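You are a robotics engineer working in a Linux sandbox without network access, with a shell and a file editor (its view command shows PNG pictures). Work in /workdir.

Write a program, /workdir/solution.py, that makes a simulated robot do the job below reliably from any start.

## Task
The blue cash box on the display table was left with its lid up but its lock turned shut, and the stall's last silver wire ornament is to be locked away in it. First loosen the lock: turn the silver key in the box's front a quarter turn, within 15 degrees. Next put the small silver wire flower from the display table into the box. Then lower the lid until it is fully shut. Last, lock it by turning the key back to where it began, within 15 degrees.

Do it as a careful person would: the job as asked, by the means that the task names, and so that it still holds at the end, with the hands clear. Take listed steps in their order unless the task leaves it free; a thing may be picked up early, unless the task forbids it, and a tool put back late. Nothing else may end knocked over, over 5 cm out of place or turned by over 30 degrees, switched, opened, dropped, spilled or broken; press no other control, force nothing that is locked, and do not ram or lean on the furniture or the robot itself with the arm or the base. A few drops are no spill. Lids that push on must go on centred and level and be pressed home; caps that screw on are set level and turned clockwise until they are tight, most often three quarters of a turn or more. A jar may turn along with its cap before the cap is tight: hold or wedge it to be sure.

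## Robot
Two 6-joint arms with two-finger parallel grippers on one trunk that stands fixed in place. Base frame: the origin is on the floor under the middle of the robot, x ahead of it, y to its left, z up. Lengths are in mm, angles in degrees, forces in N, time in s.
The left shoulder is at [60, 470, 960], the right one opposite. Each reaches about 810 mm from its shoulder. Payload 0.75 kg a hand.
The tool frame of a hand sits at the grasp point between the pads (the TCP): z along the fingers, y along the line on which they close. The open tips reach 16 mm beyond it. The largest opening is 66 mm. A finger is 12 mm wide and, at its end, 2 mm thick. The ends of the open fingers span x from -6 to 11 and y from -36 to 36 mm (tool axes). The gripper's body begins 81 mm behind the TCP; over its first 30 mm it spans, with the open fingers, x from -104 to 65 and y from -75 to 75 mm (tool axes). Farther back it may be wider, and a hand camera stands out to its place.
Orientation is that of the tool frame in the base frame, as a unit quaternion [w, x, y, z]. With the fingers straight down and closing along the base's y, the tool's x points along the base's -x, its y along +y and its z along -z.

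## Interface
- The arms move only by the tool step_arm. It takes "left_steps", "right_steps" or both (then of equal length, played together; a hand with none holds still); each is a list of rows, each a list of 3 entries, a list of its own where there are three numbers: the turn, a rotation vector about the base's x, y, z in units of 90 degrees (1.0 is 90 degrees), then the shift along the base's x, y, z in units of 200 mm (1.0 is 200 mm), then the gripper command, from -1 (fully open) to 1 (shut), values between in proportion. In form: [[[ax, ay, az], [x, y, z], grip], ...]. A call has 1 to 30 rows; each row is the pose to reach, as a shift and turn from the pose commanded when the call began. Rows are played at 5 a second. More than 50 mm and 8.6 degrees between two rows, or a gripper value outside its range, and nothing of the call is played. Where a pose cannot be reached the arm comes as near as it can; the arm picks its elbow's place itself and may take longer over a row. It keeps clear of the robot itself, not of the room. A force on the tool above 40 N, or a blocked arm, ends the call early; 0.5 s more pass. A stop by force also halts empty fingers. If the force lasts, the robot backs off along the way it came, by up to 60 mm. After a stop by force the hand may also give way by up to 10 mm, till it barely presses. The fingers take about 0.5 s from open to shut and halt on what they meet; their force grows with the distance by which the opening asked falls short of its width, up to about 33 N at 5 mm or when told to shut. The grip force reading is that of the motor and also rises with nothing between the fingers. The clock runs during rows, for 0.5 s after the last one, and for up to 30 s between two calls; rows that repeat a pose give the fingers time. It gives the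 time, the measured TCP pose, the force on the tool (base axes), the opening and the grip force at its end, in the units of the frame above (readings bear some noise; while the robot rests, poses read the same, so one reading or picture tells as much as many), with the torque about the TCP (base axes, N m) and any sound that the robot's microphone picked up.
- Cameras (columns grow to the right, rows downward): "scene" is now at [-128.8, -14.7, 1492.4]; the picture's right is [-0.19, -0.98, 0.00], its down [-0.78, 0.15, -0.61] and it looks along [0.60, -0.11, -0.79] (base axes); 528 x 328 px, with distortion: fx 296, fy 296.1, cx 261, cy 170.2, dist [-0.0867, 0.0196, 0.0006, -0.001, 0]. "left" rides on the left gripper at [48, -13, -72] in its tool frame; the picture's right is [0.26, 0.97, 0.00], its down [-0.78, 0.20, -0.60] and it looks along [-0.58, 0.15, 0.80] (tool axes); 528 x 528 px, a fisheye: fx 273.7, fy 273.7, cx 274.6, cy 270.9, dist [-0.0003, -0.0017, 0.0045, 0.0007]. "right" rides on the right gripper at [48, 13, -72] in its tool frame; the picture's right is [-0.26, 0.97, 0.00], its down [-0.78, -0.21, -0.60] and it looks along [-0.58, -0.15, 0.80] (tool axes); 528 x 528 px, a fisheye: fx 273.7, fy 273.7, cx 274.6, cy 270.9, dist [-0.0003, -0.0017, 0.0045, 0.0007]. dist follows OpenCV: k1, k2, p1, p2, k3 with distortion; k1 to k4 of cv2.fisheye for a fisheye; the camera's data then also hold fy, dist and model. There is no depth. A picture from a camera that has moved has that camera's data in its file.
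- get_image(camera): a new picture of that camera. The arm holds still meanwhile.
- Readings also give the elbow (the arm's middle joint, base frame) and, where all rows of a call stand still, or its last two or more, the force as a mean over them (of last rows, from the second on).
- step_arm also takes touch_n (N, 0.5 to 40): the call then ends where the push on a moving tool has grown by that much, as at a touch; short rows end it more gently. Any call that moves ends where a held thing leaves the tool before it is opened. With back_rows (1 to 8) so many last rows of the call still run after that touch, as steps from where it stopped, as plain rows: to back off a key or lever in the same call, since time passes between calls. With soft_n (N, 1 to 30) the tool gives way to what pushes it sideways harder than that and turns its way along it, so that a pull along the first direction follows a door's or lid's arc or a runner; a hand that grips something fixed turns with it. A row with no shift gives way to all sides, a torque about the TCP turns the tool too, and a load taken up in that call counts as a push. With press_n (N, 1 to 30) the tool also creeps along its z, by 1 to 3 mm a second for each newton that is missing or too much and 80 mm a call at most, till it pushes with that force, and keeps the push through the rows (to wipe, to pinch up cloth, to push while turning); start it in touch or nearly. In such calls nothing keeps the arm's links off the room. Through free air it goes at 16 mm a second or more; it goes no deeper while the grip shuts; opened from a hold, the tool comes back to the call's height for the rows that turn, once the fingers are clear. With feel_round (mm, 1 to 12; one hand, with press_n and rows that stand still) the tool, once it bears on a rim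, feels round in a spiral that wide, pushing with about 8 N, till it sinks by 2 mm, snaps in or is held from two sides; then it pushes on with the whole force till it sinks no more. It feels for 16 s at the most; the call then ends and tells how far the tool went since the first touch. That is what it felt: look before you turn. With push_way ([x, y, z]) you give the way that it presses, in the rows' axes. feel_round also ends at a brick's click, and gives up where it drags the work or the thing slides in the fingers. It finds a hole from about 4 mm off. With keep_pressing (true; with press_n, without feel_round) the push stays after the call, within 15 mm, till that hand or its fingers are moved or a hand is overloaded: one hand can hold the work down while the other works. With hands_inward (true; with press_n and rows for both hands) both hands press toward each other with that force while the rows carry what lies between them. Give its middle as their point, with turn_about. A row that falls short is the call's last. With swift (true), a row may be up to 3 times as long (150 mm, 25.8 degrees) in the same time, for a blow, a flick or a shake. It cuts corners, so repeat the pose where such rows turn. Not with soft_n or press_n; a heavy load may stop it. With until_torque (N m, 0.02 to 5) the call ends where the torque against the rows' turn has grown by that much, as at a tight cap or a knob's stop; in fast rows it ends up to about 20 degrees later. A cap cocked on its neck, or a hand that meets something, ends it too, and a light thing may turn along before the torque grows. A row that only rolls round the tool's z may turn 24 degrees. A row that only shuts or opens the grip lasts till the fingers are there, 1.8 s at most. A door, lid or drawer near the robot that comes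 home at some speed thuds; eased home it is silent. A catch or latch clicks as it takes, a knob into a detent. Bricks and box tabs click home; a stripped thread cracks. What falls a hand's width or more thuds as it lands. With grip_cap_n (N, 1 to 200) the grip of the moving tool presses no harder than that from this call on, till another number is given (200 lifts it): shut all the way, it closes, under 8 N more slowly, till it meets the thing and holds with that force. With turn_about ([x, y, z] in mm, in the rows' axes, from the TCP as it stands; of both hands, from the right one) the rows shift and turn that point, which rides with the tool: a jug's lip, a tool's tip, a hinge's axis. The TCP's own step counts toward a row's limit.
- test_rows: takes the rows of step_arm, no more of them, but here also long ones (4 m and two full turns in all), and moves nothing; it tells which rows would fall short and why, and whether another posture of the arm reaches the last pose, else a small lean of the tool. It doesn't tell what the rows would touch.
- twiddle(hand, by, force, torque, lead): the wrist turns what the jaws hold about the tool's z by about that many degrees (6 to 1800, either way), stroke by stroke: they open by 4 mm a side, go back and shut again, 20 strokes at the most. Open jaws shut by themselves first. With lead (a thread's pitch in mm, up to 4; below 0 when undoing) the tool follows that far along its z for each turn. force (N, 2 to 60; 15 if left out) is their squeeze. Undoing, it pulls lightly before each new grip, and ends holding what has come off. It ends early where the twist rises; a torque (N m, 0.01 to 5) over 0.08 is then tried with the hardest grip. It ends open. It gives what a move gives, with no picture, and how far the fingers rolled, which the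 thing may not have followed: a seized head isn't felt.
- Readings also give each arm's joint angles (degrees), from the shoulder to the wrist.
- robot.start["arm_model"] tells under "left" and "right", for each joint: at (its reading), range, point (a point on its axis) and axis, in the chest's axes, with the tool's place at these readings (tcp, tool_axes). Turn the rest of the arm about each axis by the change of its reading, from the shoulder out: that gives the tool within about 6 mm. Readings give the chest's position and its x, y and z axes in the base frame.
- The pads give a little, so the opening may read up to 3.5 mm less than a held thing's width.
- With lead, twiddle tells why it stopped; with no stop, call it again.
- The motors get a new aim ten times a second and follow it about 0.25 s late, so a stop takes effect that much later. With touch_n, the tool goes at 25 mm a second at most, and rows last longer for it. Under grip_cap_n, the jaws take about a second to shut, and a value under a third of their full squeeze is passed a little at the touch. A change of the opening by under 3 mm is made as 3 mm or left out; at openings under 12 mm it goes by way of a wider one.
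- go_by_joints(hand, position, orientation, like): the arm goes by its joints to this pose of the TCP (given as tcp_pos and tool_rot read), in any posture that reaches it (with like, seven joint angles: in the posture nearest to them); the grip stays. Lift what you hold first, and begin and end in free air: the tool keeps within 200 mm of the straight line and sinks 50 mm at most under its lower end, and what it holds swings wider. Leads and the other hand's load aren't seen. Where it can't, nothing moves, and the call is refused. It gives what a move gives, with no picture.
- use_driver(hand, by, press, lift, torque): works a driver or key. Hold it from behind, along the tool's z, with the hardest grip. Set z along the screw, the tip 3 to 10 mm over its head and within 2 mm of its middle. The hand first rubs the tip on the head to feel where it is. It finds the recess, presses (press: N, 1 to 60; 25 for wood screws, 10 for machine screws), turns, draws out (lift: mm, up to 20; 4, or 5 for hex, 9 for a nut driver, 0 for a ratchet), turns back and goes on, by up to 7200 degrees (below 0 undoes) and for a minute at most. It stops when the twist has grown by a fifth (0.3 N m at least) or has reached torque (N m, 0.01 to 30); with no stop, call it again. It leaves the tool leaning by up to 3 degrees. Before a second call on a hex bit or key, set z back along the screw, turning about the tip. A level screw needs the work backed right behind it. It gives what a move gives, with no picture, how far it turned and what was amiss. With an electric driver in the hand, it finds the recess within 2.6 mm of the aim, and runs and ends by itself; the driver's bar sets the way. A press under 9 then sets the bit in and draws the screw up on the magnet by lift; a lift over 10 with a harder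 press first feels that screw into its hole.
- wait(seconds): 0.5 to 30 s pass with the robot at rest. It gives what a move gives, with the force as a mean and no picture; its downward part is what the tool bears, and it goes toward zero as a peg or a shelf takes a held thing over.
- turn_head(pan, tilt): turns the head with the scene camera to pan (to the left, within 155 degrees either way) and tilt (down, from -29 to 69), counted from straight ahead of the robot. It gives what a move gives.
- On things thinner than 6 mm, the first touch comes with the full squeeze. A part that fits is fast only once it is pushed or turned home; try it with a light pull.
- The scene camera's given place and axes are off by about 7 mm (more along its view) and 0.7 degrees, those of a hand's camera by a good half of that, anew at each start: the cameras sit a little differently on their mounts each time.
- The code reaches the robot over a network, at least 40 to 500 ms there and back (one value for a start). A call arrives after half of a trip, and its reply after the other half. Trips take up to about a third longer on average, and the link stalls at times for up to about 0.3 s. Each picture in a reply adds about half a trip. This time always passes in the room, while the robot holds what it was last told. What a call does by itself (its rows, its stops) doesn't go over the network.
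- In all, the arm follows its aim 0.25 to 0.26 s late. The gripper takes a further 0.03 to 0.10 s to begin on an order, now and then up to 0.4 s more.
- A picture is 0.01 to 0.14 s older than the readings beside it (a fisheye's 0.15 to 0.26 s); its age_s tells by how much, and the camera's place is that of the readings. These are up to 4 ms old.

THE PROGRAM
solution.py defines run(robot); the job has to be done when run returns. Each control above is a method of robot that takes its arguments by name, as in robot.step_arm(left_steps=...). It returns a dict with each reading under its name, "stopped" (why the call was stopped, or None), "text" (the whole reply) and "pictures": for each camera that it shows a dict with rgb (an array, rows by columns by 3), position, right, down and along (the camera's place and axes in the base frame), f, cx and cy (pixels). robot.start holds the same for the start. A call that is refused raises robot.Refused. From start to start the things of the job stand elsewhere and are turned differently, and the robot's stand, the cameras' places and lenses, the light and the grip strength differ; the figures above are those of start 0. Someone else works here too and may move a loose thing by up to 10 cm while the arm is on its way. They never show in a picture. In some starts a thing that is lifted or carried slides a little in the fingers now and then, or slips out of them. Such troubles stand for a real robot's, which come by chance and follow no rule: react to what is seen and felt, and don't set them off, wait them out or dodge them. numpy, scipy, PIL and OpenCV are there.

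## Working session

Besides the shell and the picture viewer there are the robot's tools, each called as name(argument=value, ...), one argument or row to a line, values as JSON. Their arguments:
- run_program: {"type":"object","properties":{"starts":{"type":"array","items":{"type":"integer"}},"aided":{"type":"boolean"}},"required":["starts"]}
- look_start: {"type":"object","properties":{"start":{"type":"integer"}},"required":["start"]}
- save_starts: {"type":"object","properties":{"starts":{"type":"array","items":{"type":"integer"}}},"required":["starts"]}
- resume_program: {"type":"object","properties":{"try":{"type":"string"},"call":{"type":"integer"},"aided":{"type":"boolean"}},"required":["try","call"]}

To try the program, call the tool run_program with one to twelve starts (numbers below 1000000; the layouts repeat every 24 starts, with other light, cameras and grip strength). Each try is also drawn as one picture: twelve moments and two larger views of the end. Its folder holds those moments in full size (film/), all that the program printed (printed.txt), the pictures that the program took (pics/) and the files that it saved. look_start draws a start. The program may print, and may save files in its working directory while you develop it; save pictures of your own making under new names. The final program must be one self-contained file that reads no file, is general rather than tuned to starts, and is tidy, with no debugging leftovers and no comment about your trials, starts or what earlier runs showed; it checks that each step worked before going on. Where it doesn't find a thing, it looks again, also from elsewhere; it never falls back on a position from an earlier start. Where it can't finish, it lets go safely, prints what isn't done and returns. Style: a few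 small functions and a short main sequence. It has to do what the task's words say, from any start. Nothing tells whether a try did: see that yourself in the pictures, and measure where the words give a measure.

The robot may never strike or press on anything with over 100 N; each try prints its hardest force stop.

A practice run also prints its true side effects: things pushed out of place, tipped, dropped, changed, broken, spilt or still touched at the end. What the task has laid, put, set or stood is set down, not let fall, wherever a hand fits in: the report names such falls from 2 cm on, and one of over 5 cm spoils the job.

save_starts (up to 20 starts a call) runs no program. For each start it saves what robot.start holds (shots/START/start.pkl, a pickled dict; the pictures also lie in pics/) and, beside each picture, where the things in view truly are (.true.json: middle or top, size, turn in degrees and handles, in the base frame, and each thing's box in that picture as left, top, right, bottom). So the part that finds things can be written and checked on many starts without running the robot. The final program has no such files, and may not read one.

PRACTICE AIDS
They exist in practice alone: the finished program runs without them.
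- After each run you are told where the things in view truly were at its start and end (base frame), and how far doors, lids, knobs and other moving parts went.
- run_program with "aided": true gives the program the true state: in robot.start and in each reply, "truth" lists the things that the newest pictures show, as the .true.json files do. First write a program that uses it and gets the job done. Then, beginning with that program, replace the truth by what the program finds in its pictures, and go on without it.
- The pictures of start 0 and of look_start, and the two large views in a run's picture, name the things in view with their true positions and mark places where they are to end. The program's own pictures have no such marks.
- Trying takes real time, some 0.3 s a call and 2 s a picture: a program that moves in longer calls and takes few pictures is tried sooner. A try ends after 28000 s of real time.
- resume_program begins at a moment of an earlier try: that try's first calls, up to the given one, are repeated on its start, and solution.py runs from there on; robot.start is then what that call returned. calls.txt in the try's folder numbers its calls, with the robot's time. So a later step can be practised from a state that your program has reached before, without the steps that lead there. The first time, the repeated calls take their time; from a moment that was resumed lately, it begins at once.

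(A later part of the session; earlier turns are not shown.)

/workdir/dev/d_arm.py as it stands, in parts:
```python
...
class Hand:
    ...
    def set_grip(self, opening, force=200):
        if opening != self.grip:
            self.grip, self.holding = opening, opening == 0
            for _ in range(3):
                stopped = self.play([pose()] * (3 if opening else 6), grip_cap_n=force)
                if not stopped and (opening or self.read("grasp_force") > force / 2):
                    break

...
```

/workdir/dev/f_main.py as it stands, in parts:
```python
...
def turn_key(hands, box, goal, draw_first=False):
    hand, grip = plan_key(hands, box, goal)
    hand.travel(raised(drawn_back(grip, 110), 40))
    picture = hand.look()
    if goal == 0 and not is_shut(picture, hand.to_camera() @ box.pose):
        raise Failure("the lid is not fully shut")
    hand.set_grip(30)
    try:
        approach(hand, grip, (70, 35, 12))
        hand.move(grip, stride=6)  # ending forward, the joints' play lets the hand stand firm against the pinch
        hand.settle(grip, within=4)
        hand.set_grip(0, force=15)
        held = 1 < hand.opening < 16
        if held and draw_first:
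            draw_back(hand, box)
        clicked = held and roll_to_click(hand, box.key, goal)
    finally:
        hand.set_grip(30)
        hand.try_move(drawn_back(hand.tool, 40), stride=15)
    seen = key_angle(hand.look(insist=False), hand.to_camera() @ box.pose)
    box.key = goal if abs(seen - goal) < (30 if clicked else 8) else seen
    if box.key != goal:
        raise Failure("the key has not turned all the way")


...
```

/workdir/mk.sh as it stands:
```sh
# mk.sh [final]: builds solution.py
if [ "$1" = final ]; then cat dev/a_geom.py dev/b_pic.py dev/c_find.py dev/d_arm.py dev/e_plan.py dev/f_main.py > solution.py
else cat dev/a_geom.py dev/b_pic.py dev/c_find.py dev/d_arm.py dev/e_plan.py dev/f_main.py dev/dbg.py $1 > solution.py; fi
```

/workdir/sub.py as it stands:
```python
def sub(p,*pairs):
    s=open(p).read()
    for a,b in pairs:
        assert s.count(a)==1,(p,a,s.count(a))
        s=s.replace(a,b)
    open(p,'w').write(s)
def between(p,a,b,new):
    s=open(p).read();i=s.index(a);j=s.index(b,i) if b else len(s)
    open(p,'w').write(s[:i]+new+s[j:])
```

```bash
cd /workdir && cat dev/b_pic.py dev/c_find.py
```

```text
# ---------------------------------------------------------------- pictures

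class Picture:
    """A picture with its camera's lens; points and rays are in the camera's frame."""

    def __init__(self, data):
        self.rgb = data["rgb"].astype(np.float32)
        self.fisheye = data["model"] == "fisheye"
        self.focal, self.centre = np.array([data["f"], data["fy"]]), np.array([data["cx"], data["cy"]])
        self.dist = np.asarray(data["dist"], float)
        axes = Rotation.from_matrix(np.column_stack([data["right"], data["down"], data["along"]]))
        self.place = pose(data["position"], axes.as_matrix())
        self.smooth = cv2.GaussianBlur(self.rgb, (0, 0), 0.9)
        self.bright, self.sharp = self.smooth.max(axis=2), cv2.GaussianBlur(self.rgb.mean(axis=2), (0, 0), 0.6)
        rows, columns = np.indices(self.bright.shape)
        self.free = np.ones(self.bright.shape, np.uint8)
        if self.fisheye:
            self.free[np.hypot(columns - self.centre[0], rows - self.centre[1]) > 290] = 0
        red, green, blue = np.moveaxis(self.smooth, 2, 0)
        tint = (blue - red) / (blue + red + 12)
        cloth = (np.abs(tint - 0.03) < 0.14) & (self.bright > np.percentile(self.bright, 60))
        self.tint = tint - np.median(tint[cloth])
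        self.blue = np.clip((self.tint - 0.13) / 0.06, -1, 1)  # 1 on the box's paint, -1 off it
        self.blue[green > blue] = -1
        hue = np.log(self.smooth + 15)
        hue -= hue.mean(axis=2, keepdims=True)
        self.hue = hue - np.median(hue[cloth], axis=0)
        self.colour = np.linalg.norm(self.hue, axis=2)  # how unlike the grey cloth

    def project(self, points):
        x, y, z = np.moveaxis(points, -1, 0)
        k = self.dist
        if self.fisheye:
            radius = np.maximum(np.hypot(x, y), 1e-9)
            t = np.arctan2(radius, z)
            scale = t * (1 + np.polyval([k[3], k[2], k[1], k[0], 0], np.minimum(t, 1.5) ** 2)) / radius
            flat = [x * scale, y * scale]
        else:
            x, y = x / z, y / z
            r2 = x * x + y * y
            scale = 1 + np.polyval([k[4], k[1], k[0], 0], r2)
            flat = [x * scale + 2 * k[2] * x * y + k[3] * (r2 + 2 * x * x),
                    y * scale + 2 * k[3] * x * y + k[2] * (r2 + 2 * y * y)]
        return np.stack(flat, axis=-1) * self.focal + self.centre

    def rays(self, pixels):
        flat = ((np.asarray(pixels, float) - self.centre) / self.focal).reshape(-1, 1, 2)
        undistort = cv2.fisheye.undistortPoints if self.fisheye else cv2.undistortPoints
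        flat = undistort(flat, np.eye(3), self.dist).reshape(np.shape(pixels))
        return unit(np.concatenate([flat, np.ones(flat.shape[:-1] + (1,))], axis=-1))

    def edge_pixels(self, to_camera, points, directions):
        """Where points of edges lie in the picture, and the edges' normals there."""
        pixels = self.project(apply(to_camera, points))
        along = unit(self.project(apply(to_camera, points + 0.1 * directions)) - pixels + 1e-12)
        return pixels, np.stack([-along[..., 1], along[..., 0]], axis=-1)

    def is_free(self, pixels):
        return ndimage.map_coordinates(self.free, [pixels[..., 1], pixels[..., 0]], order=0) > 0

    def hide(self, points, margin):
        """Marks the hull of these points as not to be looked at."""
        hull = cv2.convexHull(np.clip(self.project(points), -2000, 2000).astype(np.int32))
        cv2.fillConvexPoly(self.free, hull, 0)
        cv2.polylines(self.free, [hull], True, 0, 2 * margin)


def sample(image, pixels):
    return ndimage.map_coordinates(image, [pixels[..., 1], pixels[..., 0]], order=1, mode="nearest")


def sample_colours(image, pixels):
    return np.stack([sample(image[..., channel], pixels) for channel in range(3)], axis=-1)


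def profiles(pixels, normals, offsets):
    return pixels[:, None] + normals[:, None] * offsets[:, None]


def strongest_step(image, pixels, normals, reach, least):
    """Seeks the steepest rise of the image along each normal; gives its pixel and whether there is one."""
    offsets = np.arange(-reach, reach + 0.1, 0.25)
    rise = (sample(image, profiles(pixels, normals, offsets + 1))
            - sample(image, profiles(pixels, normals, offsets - 1)))
    best = rise.argmax(axis=1)
    found = (rise.max(axis=1) > least) & (best > 0) & (best < len(offsets) - 1)
    return pixels + normals * offsets[best, None], found


def fit_edges(picture, to_camera, six, points, targets, normals, spread, tolerance):
    """The six numbers, held to zero by spread, with which to_camera(six) lays the points on the found edges."""
    def misses(values):
        across = ((picture.project(apply(to_camera(values), points)) - targets) * normals).sum(axis=1)
        return np.concatenate([np.arctan(across / tolerance), 0.5 * values / spread])
    result = least_squares(misses, six, x_scale=spread, max_nfev=12)
    return result.x, np.abs(result.fun[:len(points)]) < np.pi / 4


# ---------------------------------------------------------------- finding the fingers

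def finger_points(points, side, opening):
    return (points + Y * opening / 2) * [1, side, 1]


def find_mount(picture, given, opening):
    """The camera's true pose in the tool frame, from the open fingers' outline, and the share of it that fits."""
    pieces = []
    for side in (-1, 1):
        corners = finger_points(FINGER_OUTLINE, side, opening)
        for first, count in ((0, 12), (2, 6), (3, 24)):
            points, directions = line_samples(corners[first], corners[first + 1], count)
            pieces.append((points, directions * side))
    points, directions = joined(pieces)

    def to_camera(six):
        return inverse(pose(six[:3]) @ given @ pose(axes=turn(six[3:])))

    shifts = np.mgrid[-12:12.1:1.2, -12:12.1:1.2, -12:12.1:1.2].reshape(3, -1).T
    pixels, normals = picture.edge_pixels(inverse(given), points - shifts[:, None], directions)
    light = np.log(picture.bright + 10)
    contrast = np.clip(sample(light, pixels + 3 * normals) - sample(light, pixels - 3 * normals), -0.6, 0.6)
    six = np.concatenate([shifts[contrast.mean(axis=1).argmax()], np.zeros(3)])
    for reach in (6, 4, 2.5):
        pixels, normals = picture.edge_pixels(to_camera(six), points, directions)
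        targets, found = strongest_step(picture.bright, pixels, normals, reach, 12)
        six, good = fit_edges(picture, to_camera, six, points[found], targets[found], normals[found],
                              np.repeat([4.0, 0.25], 3), reach / 3)
    return inverse(to_camera(six)), good.sum() / len(points)


def hide_gripper(picture, mount, opening):
    to_camera = inverse(mount)
    for side in (-1, 1):
        outline, hull = finger_points(FINGER_OUTLINE, side, opening), finger_points(FINGER_HULL, side, opening)
        picture.hide(apply(to_camera, outline), 4)
        picture.hide(apply(to_camera, np.vstack([outline[[0, 4]], hull])), 6)
    picture.free[int(picture.centre[1]) + 165:] = 0


# ---------------------------------------------------------------- finding the box

def lid_pose(angle):
    return pose(HINGE, turn(Y * angle))


def box_blocks(lid):
    """The box as blocks, each a pose in the box's frame and two corners; lid is its angle, or None to leave it out."""
    blocks = [(pose(), BOX_LOW, BOX_HIGH)]
    if lid is not None:
        blocks += [(lid_pose(lid), LID_LOW, LID_HIGH), (lid_pose(lid), LIP_LOW, LIP_HIGH)]
    return blocks


def hit_distance(blocks, origin, rays):
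    """How far each ray goes before it meets a block; infinite where it meets none."""
    nearest = np.full(rays.shape[:-1], np.inf)
    for place, low, high in blocks:
        start, way = apply(inverse(place), origin), rays @ place[:3, :3] + 1e-12
        a, b = (low - start) / way, (high - start) / way
        enter, leave = np.minimum(a, b).max(axis=-1), np.maximum(a, b).min(axis=-1)
        nearest = np.where((enter < leave) & (enter > 0), np.minimum(nearest, enter), nearest)
    return nearest


def block_edges(blocks):
    pieces = []
    for place, low, high in blocks:
        for axis, way in enumerate(np.eye(3)):
            for corner in np.ndindex(2, 2):
                a = np.where(np.insert(corner, axis, 0), high, low)
                length = (high - low)[axis]
                count = max(1, int(length / (3 if length < 100 else 6)))
                pieces.append(line_samples(apply(place, a), apply(place, a + way * length), count))
    return joined(pieces)


def box_outline(picture, to_camera, lid):
    """The points of the box's outline that can be seen, their pixels, and normals that point off the paint."""
    blocks, camera = box_blocks(lid), inverse(to_camera)
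    points, directions = block_edges(blocks)
    pixels, normals = picture.edge_pixels(to_camera, points, directions)
    seen = picture.is_free(pixels) & (np.linalg.norm((points - HINGE)[:, ::2], axis=1) > 4)
    points, pixels, normals = points[seen], pixels[seen], normals[seen]
    if len(points):
        rays = picture.rays(profiles(pixels, normals, np.array([-0.7, 0.7]))) @ camera[:3, :3].T
        before, behind = np.isfinite(hit_distance(blocks, camera[:3, 3], rays)).T
        rim = before != behind
        points, pixels, normals = points[rim], pixels[rim], (normals * np.where(before, 1, -1)[:, None])[rim]
    return points, pixels, normals


def plate_outline(picture, to_camera):
    """The same for the round plate of the lock."""
    angles = np.radians(np.arange(0, 360, 12))
    outward = np.column_stack([0 * angles, np.cos(angles), np.sin(angles)])
    towards_camera = inverse(to_camera)[:3, 3] - KEY
    far_side = outward @ towards_camera < 0
    points = KEY + outward * PLATE_RADIUS - X * PLATE_HEIGHT * far_side[:, None]
    pixels, normals = picture.edge_pixels(to_camera, points, np.cross(X, outward))
    normals *= np.sign(((pixels.mean(axis=0) - pixels) * normals).sum(axis=1))[:, None]
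    seen = picture.is_free(pixels) & (-unit(towards_camera)[0] > 0.35)
    return points[seen], pixels[seen], normals[seen]


def paint_border(picture, pixels, normals, reach):
    """Seeks, as far as reach along each normal, where the box's paint ends."""
    depth = int(np.clip(reach / 2, 3, 12))
    offsets = np.arange(-reach - depth, reach + depth + 1.0)
    line = profiles(pixels, normals, offsets)
    total = np.cumsum(sample(picture.blue, line) * picture.is_free(line), axis=1)
    step = (2 * total[:, depth:-depth] - total[:, :-2 * depth] - total[:, 2 * depth:]) / (2 * depth)
    offsets = offsets[depth:-depth] + 0.5
    best = (step - 0.25 * np.abs(offsets) / reach).argmax(axis=1)
    return pixels + normals * offsets[best, None], step[np.arange(len(best)), best] > 0.6


def colour_border(picture, pixels, normals, reach):
    """The same to a fraction of a pixel, by the steepest change between the colours on either side."""
    offsets = np.arange(-reach - 1, reach + 1.1, 0.25)
    line = profiles(pixels, normals, offsets)
    colours = sample_colours(picture.smooth, line)
    change = ((colours[:, 8:] - colours[:, :-8]) * unit(colours[:, -1:] - colours[:, :1] + 1e-6)).sum(axis=2)
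    best = change.argmax(axis=1)
    tints = sample(picture.tint, line[:, [0, -1]])
    found = (tints[:, 0] - tints[:, 1] > 0.07) & (best > 0) & (best < change.shape[1] - 1)
    return pixels + normals * offsets[4 + best, None], found & picture.is_free(line).all(axis=1)


def lid_seam(picture, to_camera, reach):
    """Points of the dark seam under the shut lid's front, their normals, the darkest pixels and which are clear."""
    points, directions = line_samples(SEAM - 120 * Y, SEAM + 120 * Y, 60)
    pixels, normals = picture.edge_pixels(to_camera, points, directions)
    seen = picture.is_free(pixels) & (np.abs(points[:, 1]) > LIP_HIGH[1] + 10)
    points, pixels, normals = points[seen], pixels[seen], normals[seen]
    offsets = np.arange(-reach, reach + 0.1, 0.25)
    left, middle, right = (sample(picture.bright, profiles(pixels, normals, offsets + way)) for way in (-4, 0, 4))
    darkness = 1 - middle / (np.minimum(left, right) + 1)
    return points, normals, pixels + normals * offsets[darkness.argmax(axis=1), None], darkness.max(axis=1) > 0.12


def is_shut(picture, to_camera):
    """Tells whether nothing but a thin seam shows between the lid and the box."""
    *_, thin = lid_seam(picture, to_camera, 2)
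    return 2 * thin.sum() > len(thin)


def box_marks(picture, to_camera, lid, reach):
    """Points on the box, their normals in the picture, the pixels that seem to show them and which were found."""
    points, pixels, normals = box_outline(picture, to_camera, lid)
    close = picture.fisheye and reach <= 18
    if close:  # from near by, the face of the lid that looks up has a grey sheen
        along, _, up = apply(inverse(lid_pose(lid)), points).T
        painted = (up < LID_HIGH[2] - 1) | (lid > 0) & (along > LID_LOW[0] + 1)
        points, pixels, normals = joined([(points[painted], pixels[painted], normals[painted]),
                                          plate_outline(picture, to_camera)])
    marks = points, normals, *(paint_border if reach > 3 else colour_border)(picture, pixels, normals, reach)
    return joined([marks, lid_seam(picture, to_camera, reach)]) if close and lid == 0 else marks


def fit_box(picture, to_camera, lid, spread, reaches):
    """Fits to_camera(six) to the box; gives six, how many points fit, and their share of those in view."""
    six = np.zeros(6)
    for reach in reaches:
        points, normals, targets, found = box_marks(picture, to_camera(six), lid, reach)
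        if len(points) < 12:
            return six, 0, 0.0
        six, good = fit_edges(picture, to_camera, six, points[found], targets[found], normals[found], spread,
                              max(reach / 3, 0.9))
    return six, int(good.sum()), good.sum() / len(points)


def find_box(picture, lid):
    """The box's pose on the table from the scene camera's picture, or None, and how well it fits."""
    _, _, stats, middles = cv2.connectedComponentsWithStats((picture.blue > 0).astype(np.uint8))
    paint = np.array([45.0, 0, 70]) if lid > 45 else np.array([0, 0, 50.0])  # about the middle of what shows
    best, most = None, 70
    for blob in 1 + np.argsort(-stats[1:, cv2.CC_STAT_AREA])[:3]:
        ray = picture.place[:3, :3] @ picture.rays(middles[blob])
        if ray[2] > -0.2:
            continue
        middle = on_level(picture.place[:3, 3], ray, TABLE_Z + paint[2])
        for bearing in range(-60, 61, 20):
            guess = pose(middle, turn(Z * bearing)) @ pose(-paint)
            six, count, share = fit_box(picture, lambda s: inverse(picture.place) @ guess @ nudge(s), lid,
                                        np.array([60, 60, 10, 0.05, 0.05, 25]), (18, 12, 8, 5, 3, 2))
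            if count * share > most and share > 0.55:
                best, most = guess @ nudge(six * [1, 1, 0, 0, 0, 1]), count * share
    return best, most


def key_angle(picture, to_camera):
    """The angle at which the edges of the key's bow fit the picture best."""
    points, directions = joined([line_samples(a + y * Y, b + y * Y, 10) for a, b in zip(BOW, np.roll(BOW, 1, axis=0))
                                 for y in (-BOW_THICKNESS / 2, BOW_THICKNESS / 2)])
    light, shifts = np.log(picture.smooth + 20), np.mgrid[-3:4, -3:4].reshape(2, -1).T

    def fit(angle):
        pixels, normals = picture.edge_pixels(to_camera @ pose(KEY, turn(-X * angle)), points, directions)
        pixels = pixels + shifts[:, None]
        step = np.linalg.norm(sample_colours(light, pixels + normals) - sample_colours(light, pixels - normals), axis=2)
        return (np.minimum(step, 0.15) * picture.is_free(pixels)).mean(axis=1).max()

    return max(range(-6, 97, 3), key=fit)


# ---------------------------------------------------------------- finding the flower and what stands by it

def flower_wire():
    """Points along the flower's wire, in its own frame."""
    angle, part = np.linspace(0, np.pi, 60)[:, None], np.sqrt(np.linspace(0.01, 1, 150))
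    out = np.sin(angle)
    petals = [BEAD + out * (tip + np.sin(2 * angle) * width + (1 - out) * bulge) for tip, width, bulge in PETALS]
    spiral = turn(Z * (777 - 767 * part)[:, None]) @ X * (1.7 + 18.7 * part)[:, None] + Z
    return 0.975 * np.vstack(petals + [spiral])


def flower_at_rest(spot, bearing, tilt):
    """The flower's pose with its middle over this spot of a level surface."""
    axes = turn(Z * bearing) @ turn(X * tilt)
    return pose(spot - axes @ FLOWER_MIDDLE * [1, 1, 0] + FOOT_RADIUS * abs(axes[2, 1]) * Z, axes)


def spot_under(rest):
    return np.append(apply(rest, FLOWER_MIDDLE)[:2], rest[2, 3] - FOOT_RADIUS * abs(rest[2, 1]))


def level_pixels(picture, to_camera, spot, reach):
    """The pixels of a level millimetre grid round the spot; its columns go along x."""
    return picture.project(apply(to_camera, spot + np.mgrid[-reach:reach + 1, -reach:reach + 1, 0:1].T[0]))


def thin_lines(picture, pixels):
    """How much each pixel of a grid looks like wire, from 0 to 1."""
    light = np.clip(60 * np.log(sample(picture.sharp, pixels) / 8 + 1), 0, 255).astype(np.uint8)
    return np.clip((cv2.absdiff(light, cv2.medianBlur(light, 9)) - 2.0) / 8, 0, 1) * picture.is_free(pixels)


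def match_flower(picture, to_camera, spot, reach, bearings, tilts):
    """The likeness, spot, bearing and tilt of the flower that fits the picture best within reach of the spot."""
    half, level, camera, wire = 44, spot + 12 * Z, inverse(to_camera)[:3, 3], flower_wire()
    pixels = level_pixels(picture, to_camera, level, reach + half)
    coloured = (sample(picture.colour, pixels) > 0.3) & picture.is_free(pixels)
    lines = thin_lines(picture, pixels) * ~ndimage.binary_dilation(coloured, iterations=2)
    lines = cv2.GaussianBlur(lines.astype(np.float32), (0, 0), 1.0)
    doubt = ndimage.uniform_filter(coloured.astype(np.float32), 51)[half:-half, half:-half]
    fits = []
    for tilt in tilts:
        for bearing in bearings:
            shadow = on_level(camera, apply(flower_at_rest(spot, bearing, tilt), wire) - camera, level[2])
            columns, rows = np.clip(np.rint(shadow - level + half).astype(int), 0, 2 * half).T[:2]
            model = np.zeros((2 * half + 1, 2 * half + 1), np.float32)
            model[rows, columns] = 1
            scores = cv2.matchTemplate(lines, cv2.GaussianBlur(model, (0, 0), 1.3), cv2.TM_CCOEFF_NORMED)
            _, likeness, _, place = cv2.minMaxLoc(scores - 0.6 * doubt)
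            fits.append((likeness, spot + np.append(np.subtract(place, reach), 0), bearing, tilt))
    return max(fits, key=lambda fit: fit[0])


def find_flower(picture, to_camera, spot, reach, least, rises=(0,)):
    """The flower's pose within about reach of the spot, or None; its size decides between these rises of the table."""
    tiles, eye = np.arange(-(reach // 60), reach // 60 + 1) * 60, inverse(to_camera)[:3, 3] - FLOWER_MIDDLE
    fits = [match_flower(picture, to_camera, spot + [x, y, 0], 30, range(0, 360, 15), FLOWER_TILTS)
            for x in tiles for y in tiles]
    fits = [match_flower(picture, to_camera, on_level(eye, rough - eye, rough[2] + rise), 4,
                         bearing + np.arange(-12, 13, 4), FLOWER_TILTS)
            for _, rough, bearing, _ in sorted(fits, key=lambda fit: -fit[0])[:3] for rise in rises]
    likeness, *place = max(fits, key=lambda fit: fit[0])
    return flower_at_rest(*place) if likeness > least else None


def wire_inside(picture, to_camera, box_pose):
    """How many square millimetres of wire show through the box's opening, away from its rim and its lock."""
    pixels = level_pixels(picture, to_camera @ box_pose, BOX_HIGH * Z, 117)
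    y, x = np.mgrid[-117:118, -117:118]
    inside = (np.abs(x) < 71) & (np.abs(y) < 116) & ((x > -60) | (np.abs(y) > 30))
    return (inside & (thin_lines(picture, pixels) > 0.9)).sum()


def find_clutter(views, spot, box):
    """The points of the space round the spot that show the same colour, not the box's, to all who see them."""
    points = np.mgrid[-220:221:7.0, -220:221:7.0, 7:170:7.0].reshape(3, -1).T + spot
    hues, witnesses, filled = np.zeros_like(points), np.zeros(len(points)), np.ones(len(points), bool)
    for picture, to_camera in views:
        pixels = picture.project(apply(to_camera, points))
        seen, camera = picture.is_free(pixels), inverse(to_camera @ box.pose)[:3, 3]
        filled &= ~seen | (sample(picture.colour, pixels) > 0.25)
        filled &= np.isinf(hit_distance(box_blocks(box.lid), camera, apply(inverse(box.pose), points) - camera))
        hues += unit(sample_colours(picture.hue, pixels) + 1e-9) * seen[:, None]
        witnesses += seen
    return points[filled & (witnesses > 1) & (np.linalg.norm(hues, axis=1) > 0.9 * witnesses)]
```

```bash
cd /workdir && cat dev/e_plan.py; cat dev/hk7.py; cat dev/dbg.py
```

```text
# ---------------------------------------------------------------- choosing how to reach

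def gripper_blocks(opening):
    """The low and the high corners of blocks that enclose the gripper, in the tool frame."""
    blocks = list(GRIPPER_BLOCKS)
    cuts = [16.5, 11, 5, -1, -7, -13, -20, -28, -37, -46, -70]
    for front, back in zip(cuts, cuts[1:]):
        low, high, thickness = (np.interp(back, FINGER_SECTIONS[:, 0], size) for size in FINGER_SECTIONS.T[1:])
        for y in (opening / 2, -opening / 2 - thickness):
            blocks.append([[low, y, back], [high, y + thickness, front]])
    return np.array(blocks, float).transpose(1, 0, 2)


def gaps(tool, blocks, points):
    """How far each of the points is from the gripper at this pose, up to the margin."""
    local, found = apply(inverse(tool), points), np.full(len(points), MARGIN)
    near = ((local > blocks[0].min(axis=0) - MARGIN) & (local < blocks[1].max(axis=0) + MARGIN)).all(axis=1)
    outside = np.maximum(np.maximum(blocks[0] - local[near, None], local[near, None] - blocks[1]), 0)
    found[near] = np.linalg.norm(outside, axis=2).min(axis=1, initial=MARGIN)
    return found


def clearance(tool, blocks, points):
    """How far the gripper is from the nearest of the points, or from the table."""
    bottom = tool[2, 3] + (blocks * tool[2, :3]).min(axis=0).sum(axis=1).min()
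    return min(gaps(tool, blocks, points).min(), bottom - TABLE_Z)


def crowding(path, blocks, points):
    """A measure of how many of the points come how near to the gripper on its path."""
    nearest = np.min([gaps(step, blocks, points) for step in path], axis=0)
    return np.log1p(((1 - nearest / MARGIN) ** 2).sum())


def raised(tool, height):
    return pose(height * Z) @ tool


def drawn_back(tool, way):
    return tool @ pose(-way * Z)


def camera_up(tip, bearing, pitch):
    """The tool's pose with the fingertips at this point, closing level, and its camera on top."""
    return pose(tip, tool_axes(heading(bearing, pitch), Z)) @ pose(-TIP)


def ease(hand, path, enough):
    """A merit for the room that the joints have on the path; it falls steeply where they have none."""
    room = max(hand.room_along(path), -20)
    return min(room, enough) + 20 * min(room - 1, 0)


def best_of(ways, merit, trouble):
    merits = [merit(*way) for way in ways]
    if max(merits) == -np.inf:
        raise OutOfReach(trouble)
    return ways[int(np.argmax(merits))]


def cheapest(cost, bounds, guess):
    low, high = np.transpose(bounds)
    return differential_evolution(lambda way: cost(*way), bounds, x0=np.clip(guess, low + 0.1, high - 0.1),
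                                  popsize=8, maxiter=24, seed=0, polish=False).x


def key_grip(box, angle, yaw, pitch):
    """The pose that pinches the key's bow when it is turned by this angle."""
    along, face = heading(yaw, pitch), turn(-X * angle) @ Y
    return box.pose @ pose(KEY - 29 * X, tool_axes(along, np.cross(along, face))) @ pose(-11 * Z)


def plan_key(hands, box, goal):
    """The hand, and its pose at the key, with which it has the most room to turn the key to the goal."""
    def merit(hand, flip, yaw, pitch):
        grip = key_grip(box, box.key + flip, yaw, pitch)
        rolls = box.key - np.linspace(90 - goal, goal + (22 if goal else -22), 3)
        room = hand.room_along([drawn_back(grip, 80)] + [grip @ pose(axes=turn(Z * roll)) for roll in rolls])
        awkward = np.interp(yaw, [-48, -32, 0, 8], [24, 6.5, 0, 4]) + 0.3 * (pitch - 39) + flip / 60
        over_the_table = max(abs(bearing_of(grip[:3, 2])) - 30, 0)
        return min(room, 9) - awkward - 0.5 * over_the_table if room > 1 else -np.inf

    ways = list(product(hands, (0, 180), range(-48, 9, 8), (39, 45)))  # from farther right, the key would jam
    hand, flip, yaw, pitch = best_of(ways, merit, "the key is out of reach")
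    return hand, key_grip(box, box.key + flip, yaw, pitch)


def view_of(hand, spot):
    """A pose from which the hand's camera looks down on this spot of the table, or None."""
    for bearing in -hand.side * np.array([10, 25, 40, -10, -25]):
        view = pose(spot - 110 * heading(bearing) + 200 * Z, tool_axes(heading(bearing, 55), Z))
        if hand.room_along([view]) > 2:
            return view
    return None


def hold_point(rest):
    """Where the flower is pinched: by its head where it stands, by the top of its foot where it lies."""
    return max(apply(rest, [[0, 0, 27], [0, 13, 0], [0, -13, 0]]), key=lambda point: point[2])


def across(rest, bearing):
    """By how much the flower's flat lies across the fingers."""
    return abs((bearing_of(rest[:3, 0]) - bearing + 90) % 180 - 90)


def flower_grip(rest, bearing, pitch):
    """The pose that takes the flower: high up where it swings flat between the fingers, else at its widest."""
    ahead, up = (6, 0) if across(rest, bearing) < 55 else (10, -6)
    return camera_up(hold_point(rest) + ahead * heading(bearing) + up * Z, bearing, pitch)


def flower_approach(grip):
    return [raised(drawn_back(grip, 90), 90), drawn_back(grip, 90), drawn_back(grip, 45), grip]


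def awkwardness(rest, bearing):
    return np.interp(across(rest, bearing), [25, 45, 60], [0, 1.5, 6])


def hold_merit(hand, rest, obstacles, bearing, pitch, opening):
    grip = flower_grip(rest, bearing, pitch)
    path = flower_approach(grip) + [raised(grip, 35), raised(grip, 70)]
    awkward = awkwardness(rest, bearing) + 0.1 * abs(pitch - 52) + 0.02 * (OPENING - opening)
    return ease(hand, path, 4) - 3 * crowding(path, gripper_blocks(opening), obstacles) - awkward


def plan_pick(hand, rest, obstacles):
    """The bearing, pitch and opening with which the hand can take the flower and keep clear of all else, or None."""
    ways = [(bearing, pitch, opening) for bearing in hand.side * np.arange(-40, 57, 6) for pitch in (42, 48, 56, 65)
            if hand.room_along(flower_approach(flower_grip(rest, bearing, pitch))) > 0.5
            for opening in {OPENING, min(OPENING, 38 + 0.6 * across(rest, bearing))}]
    return max(ways, key=lambda way: hold_merit(hand, rest, obstacles, *way), default=None)


def plan_release(hand, box, grip, rest):
    """The pose that lets go of the flower as near to the box's floor as the hand can get, and how far above it."""
    blocks, rim = gripper_blocks(hand.opening + LET_GO), apply(box.pose, block_edges(box_blocks(None))[0])
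    foot = np.append(hold_point(rest)[:2], spot_under(rest)[2])
    held_pitch, held_foot = np.degrees(np.arcsin(-grip[2, 2])), apply(inverse(grip), foot) * [1, 0, 1]

    def lowest(x, y, bearing, tilt):
        axes, sine = tool_axes(heading(hand.side * bearing, held_pitch - tilt), Z), np.sin(np.radians(tilt))
        spot = apply(box.pose, [x, hand.side * y, FLOOR + FOOT_RADIUS * abs(sine)])
        tool, gap = pose(spot + FLOWER_MIDDLE[2] * sine * heading(hand.side * bearing) - axes @ held_foot, axes), 1.0
        for step in (24, 12, 6, 3, 1.5):
            gap += step * (clearance(raised(tool, gap + step - 1.5), blocks, rim) < 1)
        return raised(tool, gap), gap

    def cost(x, y, bearing, tilt):
        tool, gap = lowest(x, y, bearing, tilt)
        to_wall = min(x - BOX_LOW[0], BOX_HIGH[1] - y, 42)
        return gap + 0.3 * abs(tilt) - 0.3 * to_wall - 1.5 * ease(hand, [tool, raised(tool, 65 - gap)], 7)

    bounds = [(-56, 0), (58, 96), (-42, 25), (-14, min(22, held_pitch - 30))]
    tool, gap = lowest(*cheapest(cost, bounds, [-55, 95, -30, held_pitch - 42]))
    return tool, gap if hand.room_along([tool, raised(tool, 65 - gap)]) > 0 else np.inf


def plan_aside(hand, taker, box, grip, rest, obstacles):
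    """The move of the held flower over the table after which the taker can get a good hold of it, or None."""
    start, options = spot_under(rest), []
    nearest = min(box.front, start[0]) - start[0]
    for spot in start + np.mgrid[nearest:nearest + 80:25, -180:181:15, 0:1].reshape(3, -1).T:
        if box.distance_to(spot) < 45:
            continue
        holds = {bearing: hold_merit(taker, flower_at_rest(spot, bearing, 0), obstacles, bearing, 48, 56)
                 for bearing in taker.side * np.arange(-40, 41, 8)}
        for twist in range(-64, 65, 8):
            move = pose(spot, turn(Z * twist)) @ pose(-start)
            merit = max(hold - awkwardness(move @ rest, bearing) - 0.2 * max(across(move @ rest, bearing) - 45, 0)
                        for bearing, hold in holds.items())
            options.append((merit - 0.005 * distance(grip, move @ grip), move))
    blocks = np.concatenate([gripper_blocks(hand.opening + LET_GO), np.array(FLOWER_BLOCK)[:, None]], axis=1)
    bearable = crowding([raised(grip, 10)], blocks, obstacles) + 1
    for merit, move in sorted(options, key=lambda option: -option[0]):
        path = [raised(step, 10) for step in in_steps([grip, move @ grip], 25)]
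        if (merit > -2 or taker is hand) and hand.room_along(path) > 1 and crowding(path, blocks, obstacles) < bearable:
            return move
    return None


def lid_grip(box, angle, inset, y, yaw, pitch):
    """The pose with the lid between the open fingers, by inset within its free edge."""
    lid, along = lid_pose(angle), heading(yaw, pitch)
    edge = apply(lid, [LID_LOW[0] + inset, y, LID_HIGH[2] / 2])
    return box.pose @ pose(edge, tool_axes(along, np.cross(lid[:3, 2], along))) @ pose([0, -2, 14])


def lid_arc(box, first, last_yaw):
    """The poses that draw the lid over by its corner and lower it on one finger, which slides under its lip."""
    inset, y, yaw, pitch = first
    knots = np.array([[15, 0, LIP_HOLD, last_yaw, 30], [45, 0, LIP_HOLD, min(last_yaw, -15), 42],
                      [80, 7, y - 5, 0.8 * yaw, max(pitch, 45)], [LID_OPEN, inset, y, yaw, pitch]])
    return [lid_grip(box, angle, *(np.interp(angle, knots[:, 0], column) for column in knots.T[1:]))
            for angle in np.linspace(box.lid, 15, 13)]


def plan_lid(hand, box):
    """The way to hold the lid at first, and the hand's last yaw, with which the hand can lower it."""
    def merit(first, last_yaw):
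        arc = lid_arc(box, first, last_yaw)
        room = hand.room_along([drawn_back(arc[0], 100)] + arc)
        return min(room, 7) + 0.12 * (first[2] + last_yaw) if room > -4 else -np.inf

    firsts = [(13, 95, -20, 55), (13, 102, -30, 48), (14, 108, -40, 40), (16, 110, -50, 32), (20, 112, -45, 25),
              (20, 112, -60, 25), (24, 114, -55, 10), (20, 116, -70, 15)]
    return best_of(list(product(firsts, (-5, -18, -28, -36, -44, -50))), merit, "the lid is out of reach")
# hook: resume after the box was moved (layout 23)
_S={'arm_model': {'left': {'at': [59.63, 7.91, 0.0, 77.45, -0.01, 95.29, 59.56], 'range': [[-175.0, 175.0], [-104.0, 70.0], [0.0, 0.0], [2.0, 178.0], [-175.0, 175.0], [-105.0, 126.0], [-175.0, 175.0]], 'point': [[60.0, 470.0, -48.0], [60.0, 470.0, 0.0], [60.0, 470.0, 0.0], [110.7, 383.5, 288.9], [211.5, 211.5, 305.1], [261.9, 125.5, 313.2], [261.3, 126.5, 208.4]], 'axis': [[0.0, 0.0, -1.0], [0.8628, 0.5056, 0.0], [0.0, 0.0, 0.0], [0.8628, 0.5056, 0.0], [-0.5039, 0.86, -0.0808], [0.8628, 0.5056, 0.0001], [0.0057, -0.01, 0.9999]], 'slides': [False, False, False, False, False, False, False], 'tcp': [260.8, 127.5, 113.5], 'tool_axes': [[-1.0, 0.0005, 0.0049], [0.0005, 1.0, 0.01], [-0.0049, 0.01, -0.9999]]}, 'right': {'at': [61.22, 22.7, 0.0, 56.2, -0.02, 101.89, 61.23], 'range': [[-175.0, 175.0], [-104.0, 70.0], [0.0, 0.0], [2.0, 178.0], [-175.0, 175.0], [-105.0, 126.0], [-175.0, 175.0]], 'point': [[60.0, -470.0, -48.1], [60.0, -470.0, 0.0], [60.0, -470.0, 0.0], [142.2, -320.4, 253.8], [236.7, -148.3, 292.3], [283.9, -62.3, 311.5], [283.2, -63.6, 206.8]], 'axis': [[0.0, 0.0, 1.0], [-0.8765, 0.4814, 0.0], [0.0, 0.0, 0.0], [-0.8765, 0.4814, 0.0], [0.4724, 0.8601, 0.1925], [-0.8765, 0.4814, -0.0004], [-0.0063, -0.0123, -0.9999]], 'slides': [False, False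, False, False, False, False, False], 'tcp': [282.7, -64.8, 111.8], 'tool_axes': [[-1.0, 0.001, 0.0054], [0.001, 0.9999, -0.0123], [-0.0055, -0.0123, -0.9999]]}}, 'chest position': [0.0, 0.1, 960.1], 'chest axes': [[1.0, -0.0002, 0.0], [0.0002, 1.0, 0.0], [0.0, 0.0, 1.0]]}
_run=run
def run(robot):
    for k,v in _S.items(): robot.start.setdefault(k,v)
    robot.start.setdefault('pictures',{})
    for n in('left','right'):
        if n not in robot.start['pictures']: robot.start['pictures'][n]=robot.get_image(camera=n)['pictures'][n]
    _run(robot)
_bi=Box.__init__
def _hbi(self,robot):
    _bi(self,robot);self.home=pose([648.1,110.4,740],turn(Z*33.5));self.front=602
Box.__init__=_hbi
# ---- debugging hooks (development only)
import pickle,time
np.set_printoptions(precision=1,suppress=True,linewidth=200)
DBG={'n':0}
_print=print
def log(*a):
    with open('log.txt','a') as f: _print(*a,file=f)
_call=Hand.call
def _dcall(self,control,**a):
    r=_call(self,control,**a)
    o={k:v for k,v in a.items() if 'steps' not in k and k not in('position','orientation','like','hand')}
    extra=[l for l in self.state['text'].split('\n') if not any(l.startswith(p) for p in('time','left_','right_','chest','head','left joints allow','right joints allow','stopped'))]
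    log(f"  [{self.state['time']:.1f}] {self.name[0]} {control} {o or ''} box-rel",apply(inverse(pose() if self.box.pose is None else self.box.pose),self.tool[:3,3]),'q',self.joints.round(),'w',self.opening,self.read('grasp_force'),'F',self.read('force').round(),'M',self.read('moment'),r or '',extra or '')
    return r
Hand.call=_dcall
def _snap(self):
    r=self.robot.get_image(camera=self.name);data=r['pictures'][self.name]
    DBG['n']+=1
    pickle.dump(dict(pic=data,cam=self.name,tool=self.tool,reading=self.reading,mount=self.mount,box=self.box.pose,lid=self.box.lid,key=self.box.key,opening=self.opening,truth=r.get('truth'),joints=self.joints,time=self.state['time']),open(f"h{DBG['n']:02d}_{self.name}.pkl",'wb'))
    log('  photo',DBG['n']);_tr(r)
    return data
def _dphoto(self):
    data=_snap(self)
    if self.mount is None:
        log('MSG no mount');self.calibrate(data)
    picture=Picture(data);hide_gripper(picture,self.mount,self.opening)
    return picture
Hand.photograph=_dphoto
_grip=Hand.set_grip
def _dgrip(self,opening,force=200):
    if self.grip==0 and opening and self.box.key==90 and self.box.lid and force==200 and DBG.get('pinch'): _snap(self)
    DBG['pinch']=force==12
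    _grip(self,opening,force)
Hand.set_grip=_dgrip
_follow=Hand.follow
def _dfollow(self,path,stride):
    if len(path)==5: _snap(self)
    _follow(self,path,stride)
    if len(path)==7: _snap(self)
Hand.follow=_dfollow
_fit=fit_box
def fit_box(*a,**k):
    r=_fit(*a,**k)
    if a[0].fisheye: log('    fit',r[0],r[1],round(r[2],2))
    return r
_loc=Box.search
def _dloc(self):
    t=time.process_time();_loc(self);log('  locate',self.pose[:3,3],round(bearing_of(self.pose[:3,0]),1),self.lid,f'({time.process_time()-t:.1f}s)')
Box.search=_dloc
_hm=Box.has_moved
def _dhm(self):
    r=_hm(self);log('  has_moved',r);return r
Box.has_moved=_dhm
def _wrap(name,fmt=lambda r:r):
    f=globals()[name]
    def g(*a,**k):
        t=time.process_time();r=f(*a,**k);log('  >',name,None if r is None else fmt(r),f'({time.process_time()-t:.1f}s)');return r
    globals()[name]=g
_wrap('plan_key',lambda r:(r[0].name,round(bearing_of(r[1][:3,2])),round(np.degrees(np.arcsin(-r[1][2,2]))),r[1][:3,0]));_wrap('key_angle');_wrap('plan_pick',lambda r:np.array(r));_wrap('plan_lid');_wrap('wire_inside')
_wrap('find_flower',lambda r:(spot_under(r),round(bearing_of(r[:3,0])),round(float(r[2,2]),1),round(DBG['like'],2)))
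_wrap('plan_release',lambda r:(r[0][:3,3],round(bearing_of(r[0][:3,2])),round(np.degrees(np.arcsin(-r[0][2,2]))),r[1]))
_wrap('plan_aside',lambda r:round(bearing_of(r[:3,0])))
_mf=match_flower
def match_flower(*a):
    r=_mf(*a)
    if a[3]==30: DBG['like']=0
    else: DBG['like']=max(DBG['like'],r[0]);log('      like',round(r[0],2)) if r[0]<0.57 and DBG['like']<0.57 else 0
    return r
_seam=lid_seam
def lid_seam(*a):
    r=_seam(*a)
    if a[2]==2: log('    seam',len(r[3]),round(r[3].mean(),2) if len(r[3]) else '-')
    return r
_fc=find_clutter
def find_clutter(views,spot,box):
    r=_fc(views,spot,box);pickle.dump((r,spot,box.pose),open(f"clutter{DBG['n']:02d}.pkl",'wb'));log('  clutter',len(r),len(views));return r
def _tr(r):
    T={t['name']:t for t in r.get('truth') or []}
    if T: log('    TRUTH',{k[-6:]:[v[x] for x in('centre','yaw','now','tilt') if x in v][(1 if 'now' in v else 0):] for k,v in T.items() if 'box' in k or 'wire' in k or 'roses' in k})
def print(*a):
    log('MSG',*a);_print(*a)
_settle=Hand.settle
def _dsettle(self,target,within=2.0):
    _settle(self,target,within)
    if distance(self.tool,target)>within+3: log('    residual',round(distance(self.tool,target)-within,1))
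Hand.settle=_dsettle
```

```bash
cd /workdir && cp -r dev dev_v6 && python - <<'E'
from sub import sub
sub('dev/f_main.py',("        hand.set_grip(0, force=15)\n","        hand.set_grip(0, force=30 if draw_first else 15)\n"))
E
sh mk.sh dev/hk7.py && python -c "import solution" && ls runs | tail -5
```

```text
034_start362
034_start368
034_start374
035_start359
036_start359
```

resume_program(
  try="034_start359",
  call=15,
  aided=true,
)

```text
start 359: the program ran to its end; ended at 343 s after 205 calls; force stops 0; side effects: none; picture: runs/037_start359/film.png
truly, at the start (base frame, mm): cash box key middle [566.0, 51.0, 774.0], turned to 0.0 degrees (shut 0.0, open 90.0); wire flower middle [609.0, -102.0, 762.0], turned -111.0 degrees; cash box middle [641.0, 97.0, 768.0], turned -57.0 degrees; cash box lid middle [749.0, 168.0, 874.0], turned to 105.0 degrees (shut 0.0, open 105.0)
truly, at the end (base frame, mm): cash box key middle [580.0, 40.0, 774.0], turned to 0.0 degrees (shut 0.0, open 90.0); cash box middle [660.0, 78.0, 768.0], turned -63.0 degrees; cash box lid middle [657.0, 76.0, 816.0], turned to -0.0 degrees (shut 0.0, open 105.0); potted pink roses middle [588.0, -250.0, 814.0], turned -90.0 degrees; black loop flower middle [613.0, -513.0, 836.0], turned -89.0 degrees; contact card bundle middle [611.0, -389.0, 773.0], turned -104.0 degrees; picture sign middle [664.0, -402.0, 826.0], turned -104.0 degrees
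truly, parts that move: cash box key turns from 0 (shut) to 90 (open) degrees: 0 at the start, 0 to 90 on the way, 0 at the end; cash box lid turns from 0 (shut) to 105 (open) degrees: 105 at the start, -0 to 105 on the way, -0 at the end; card spinner carousel turns from 0 (shut) to 360 (open) degrees: 0 at the start, 0 to 0 on the way, 0 at the end
Putting the flower in: the inside of the box is out of reach
Putting the flower in: the inside of the box is out of reach
```

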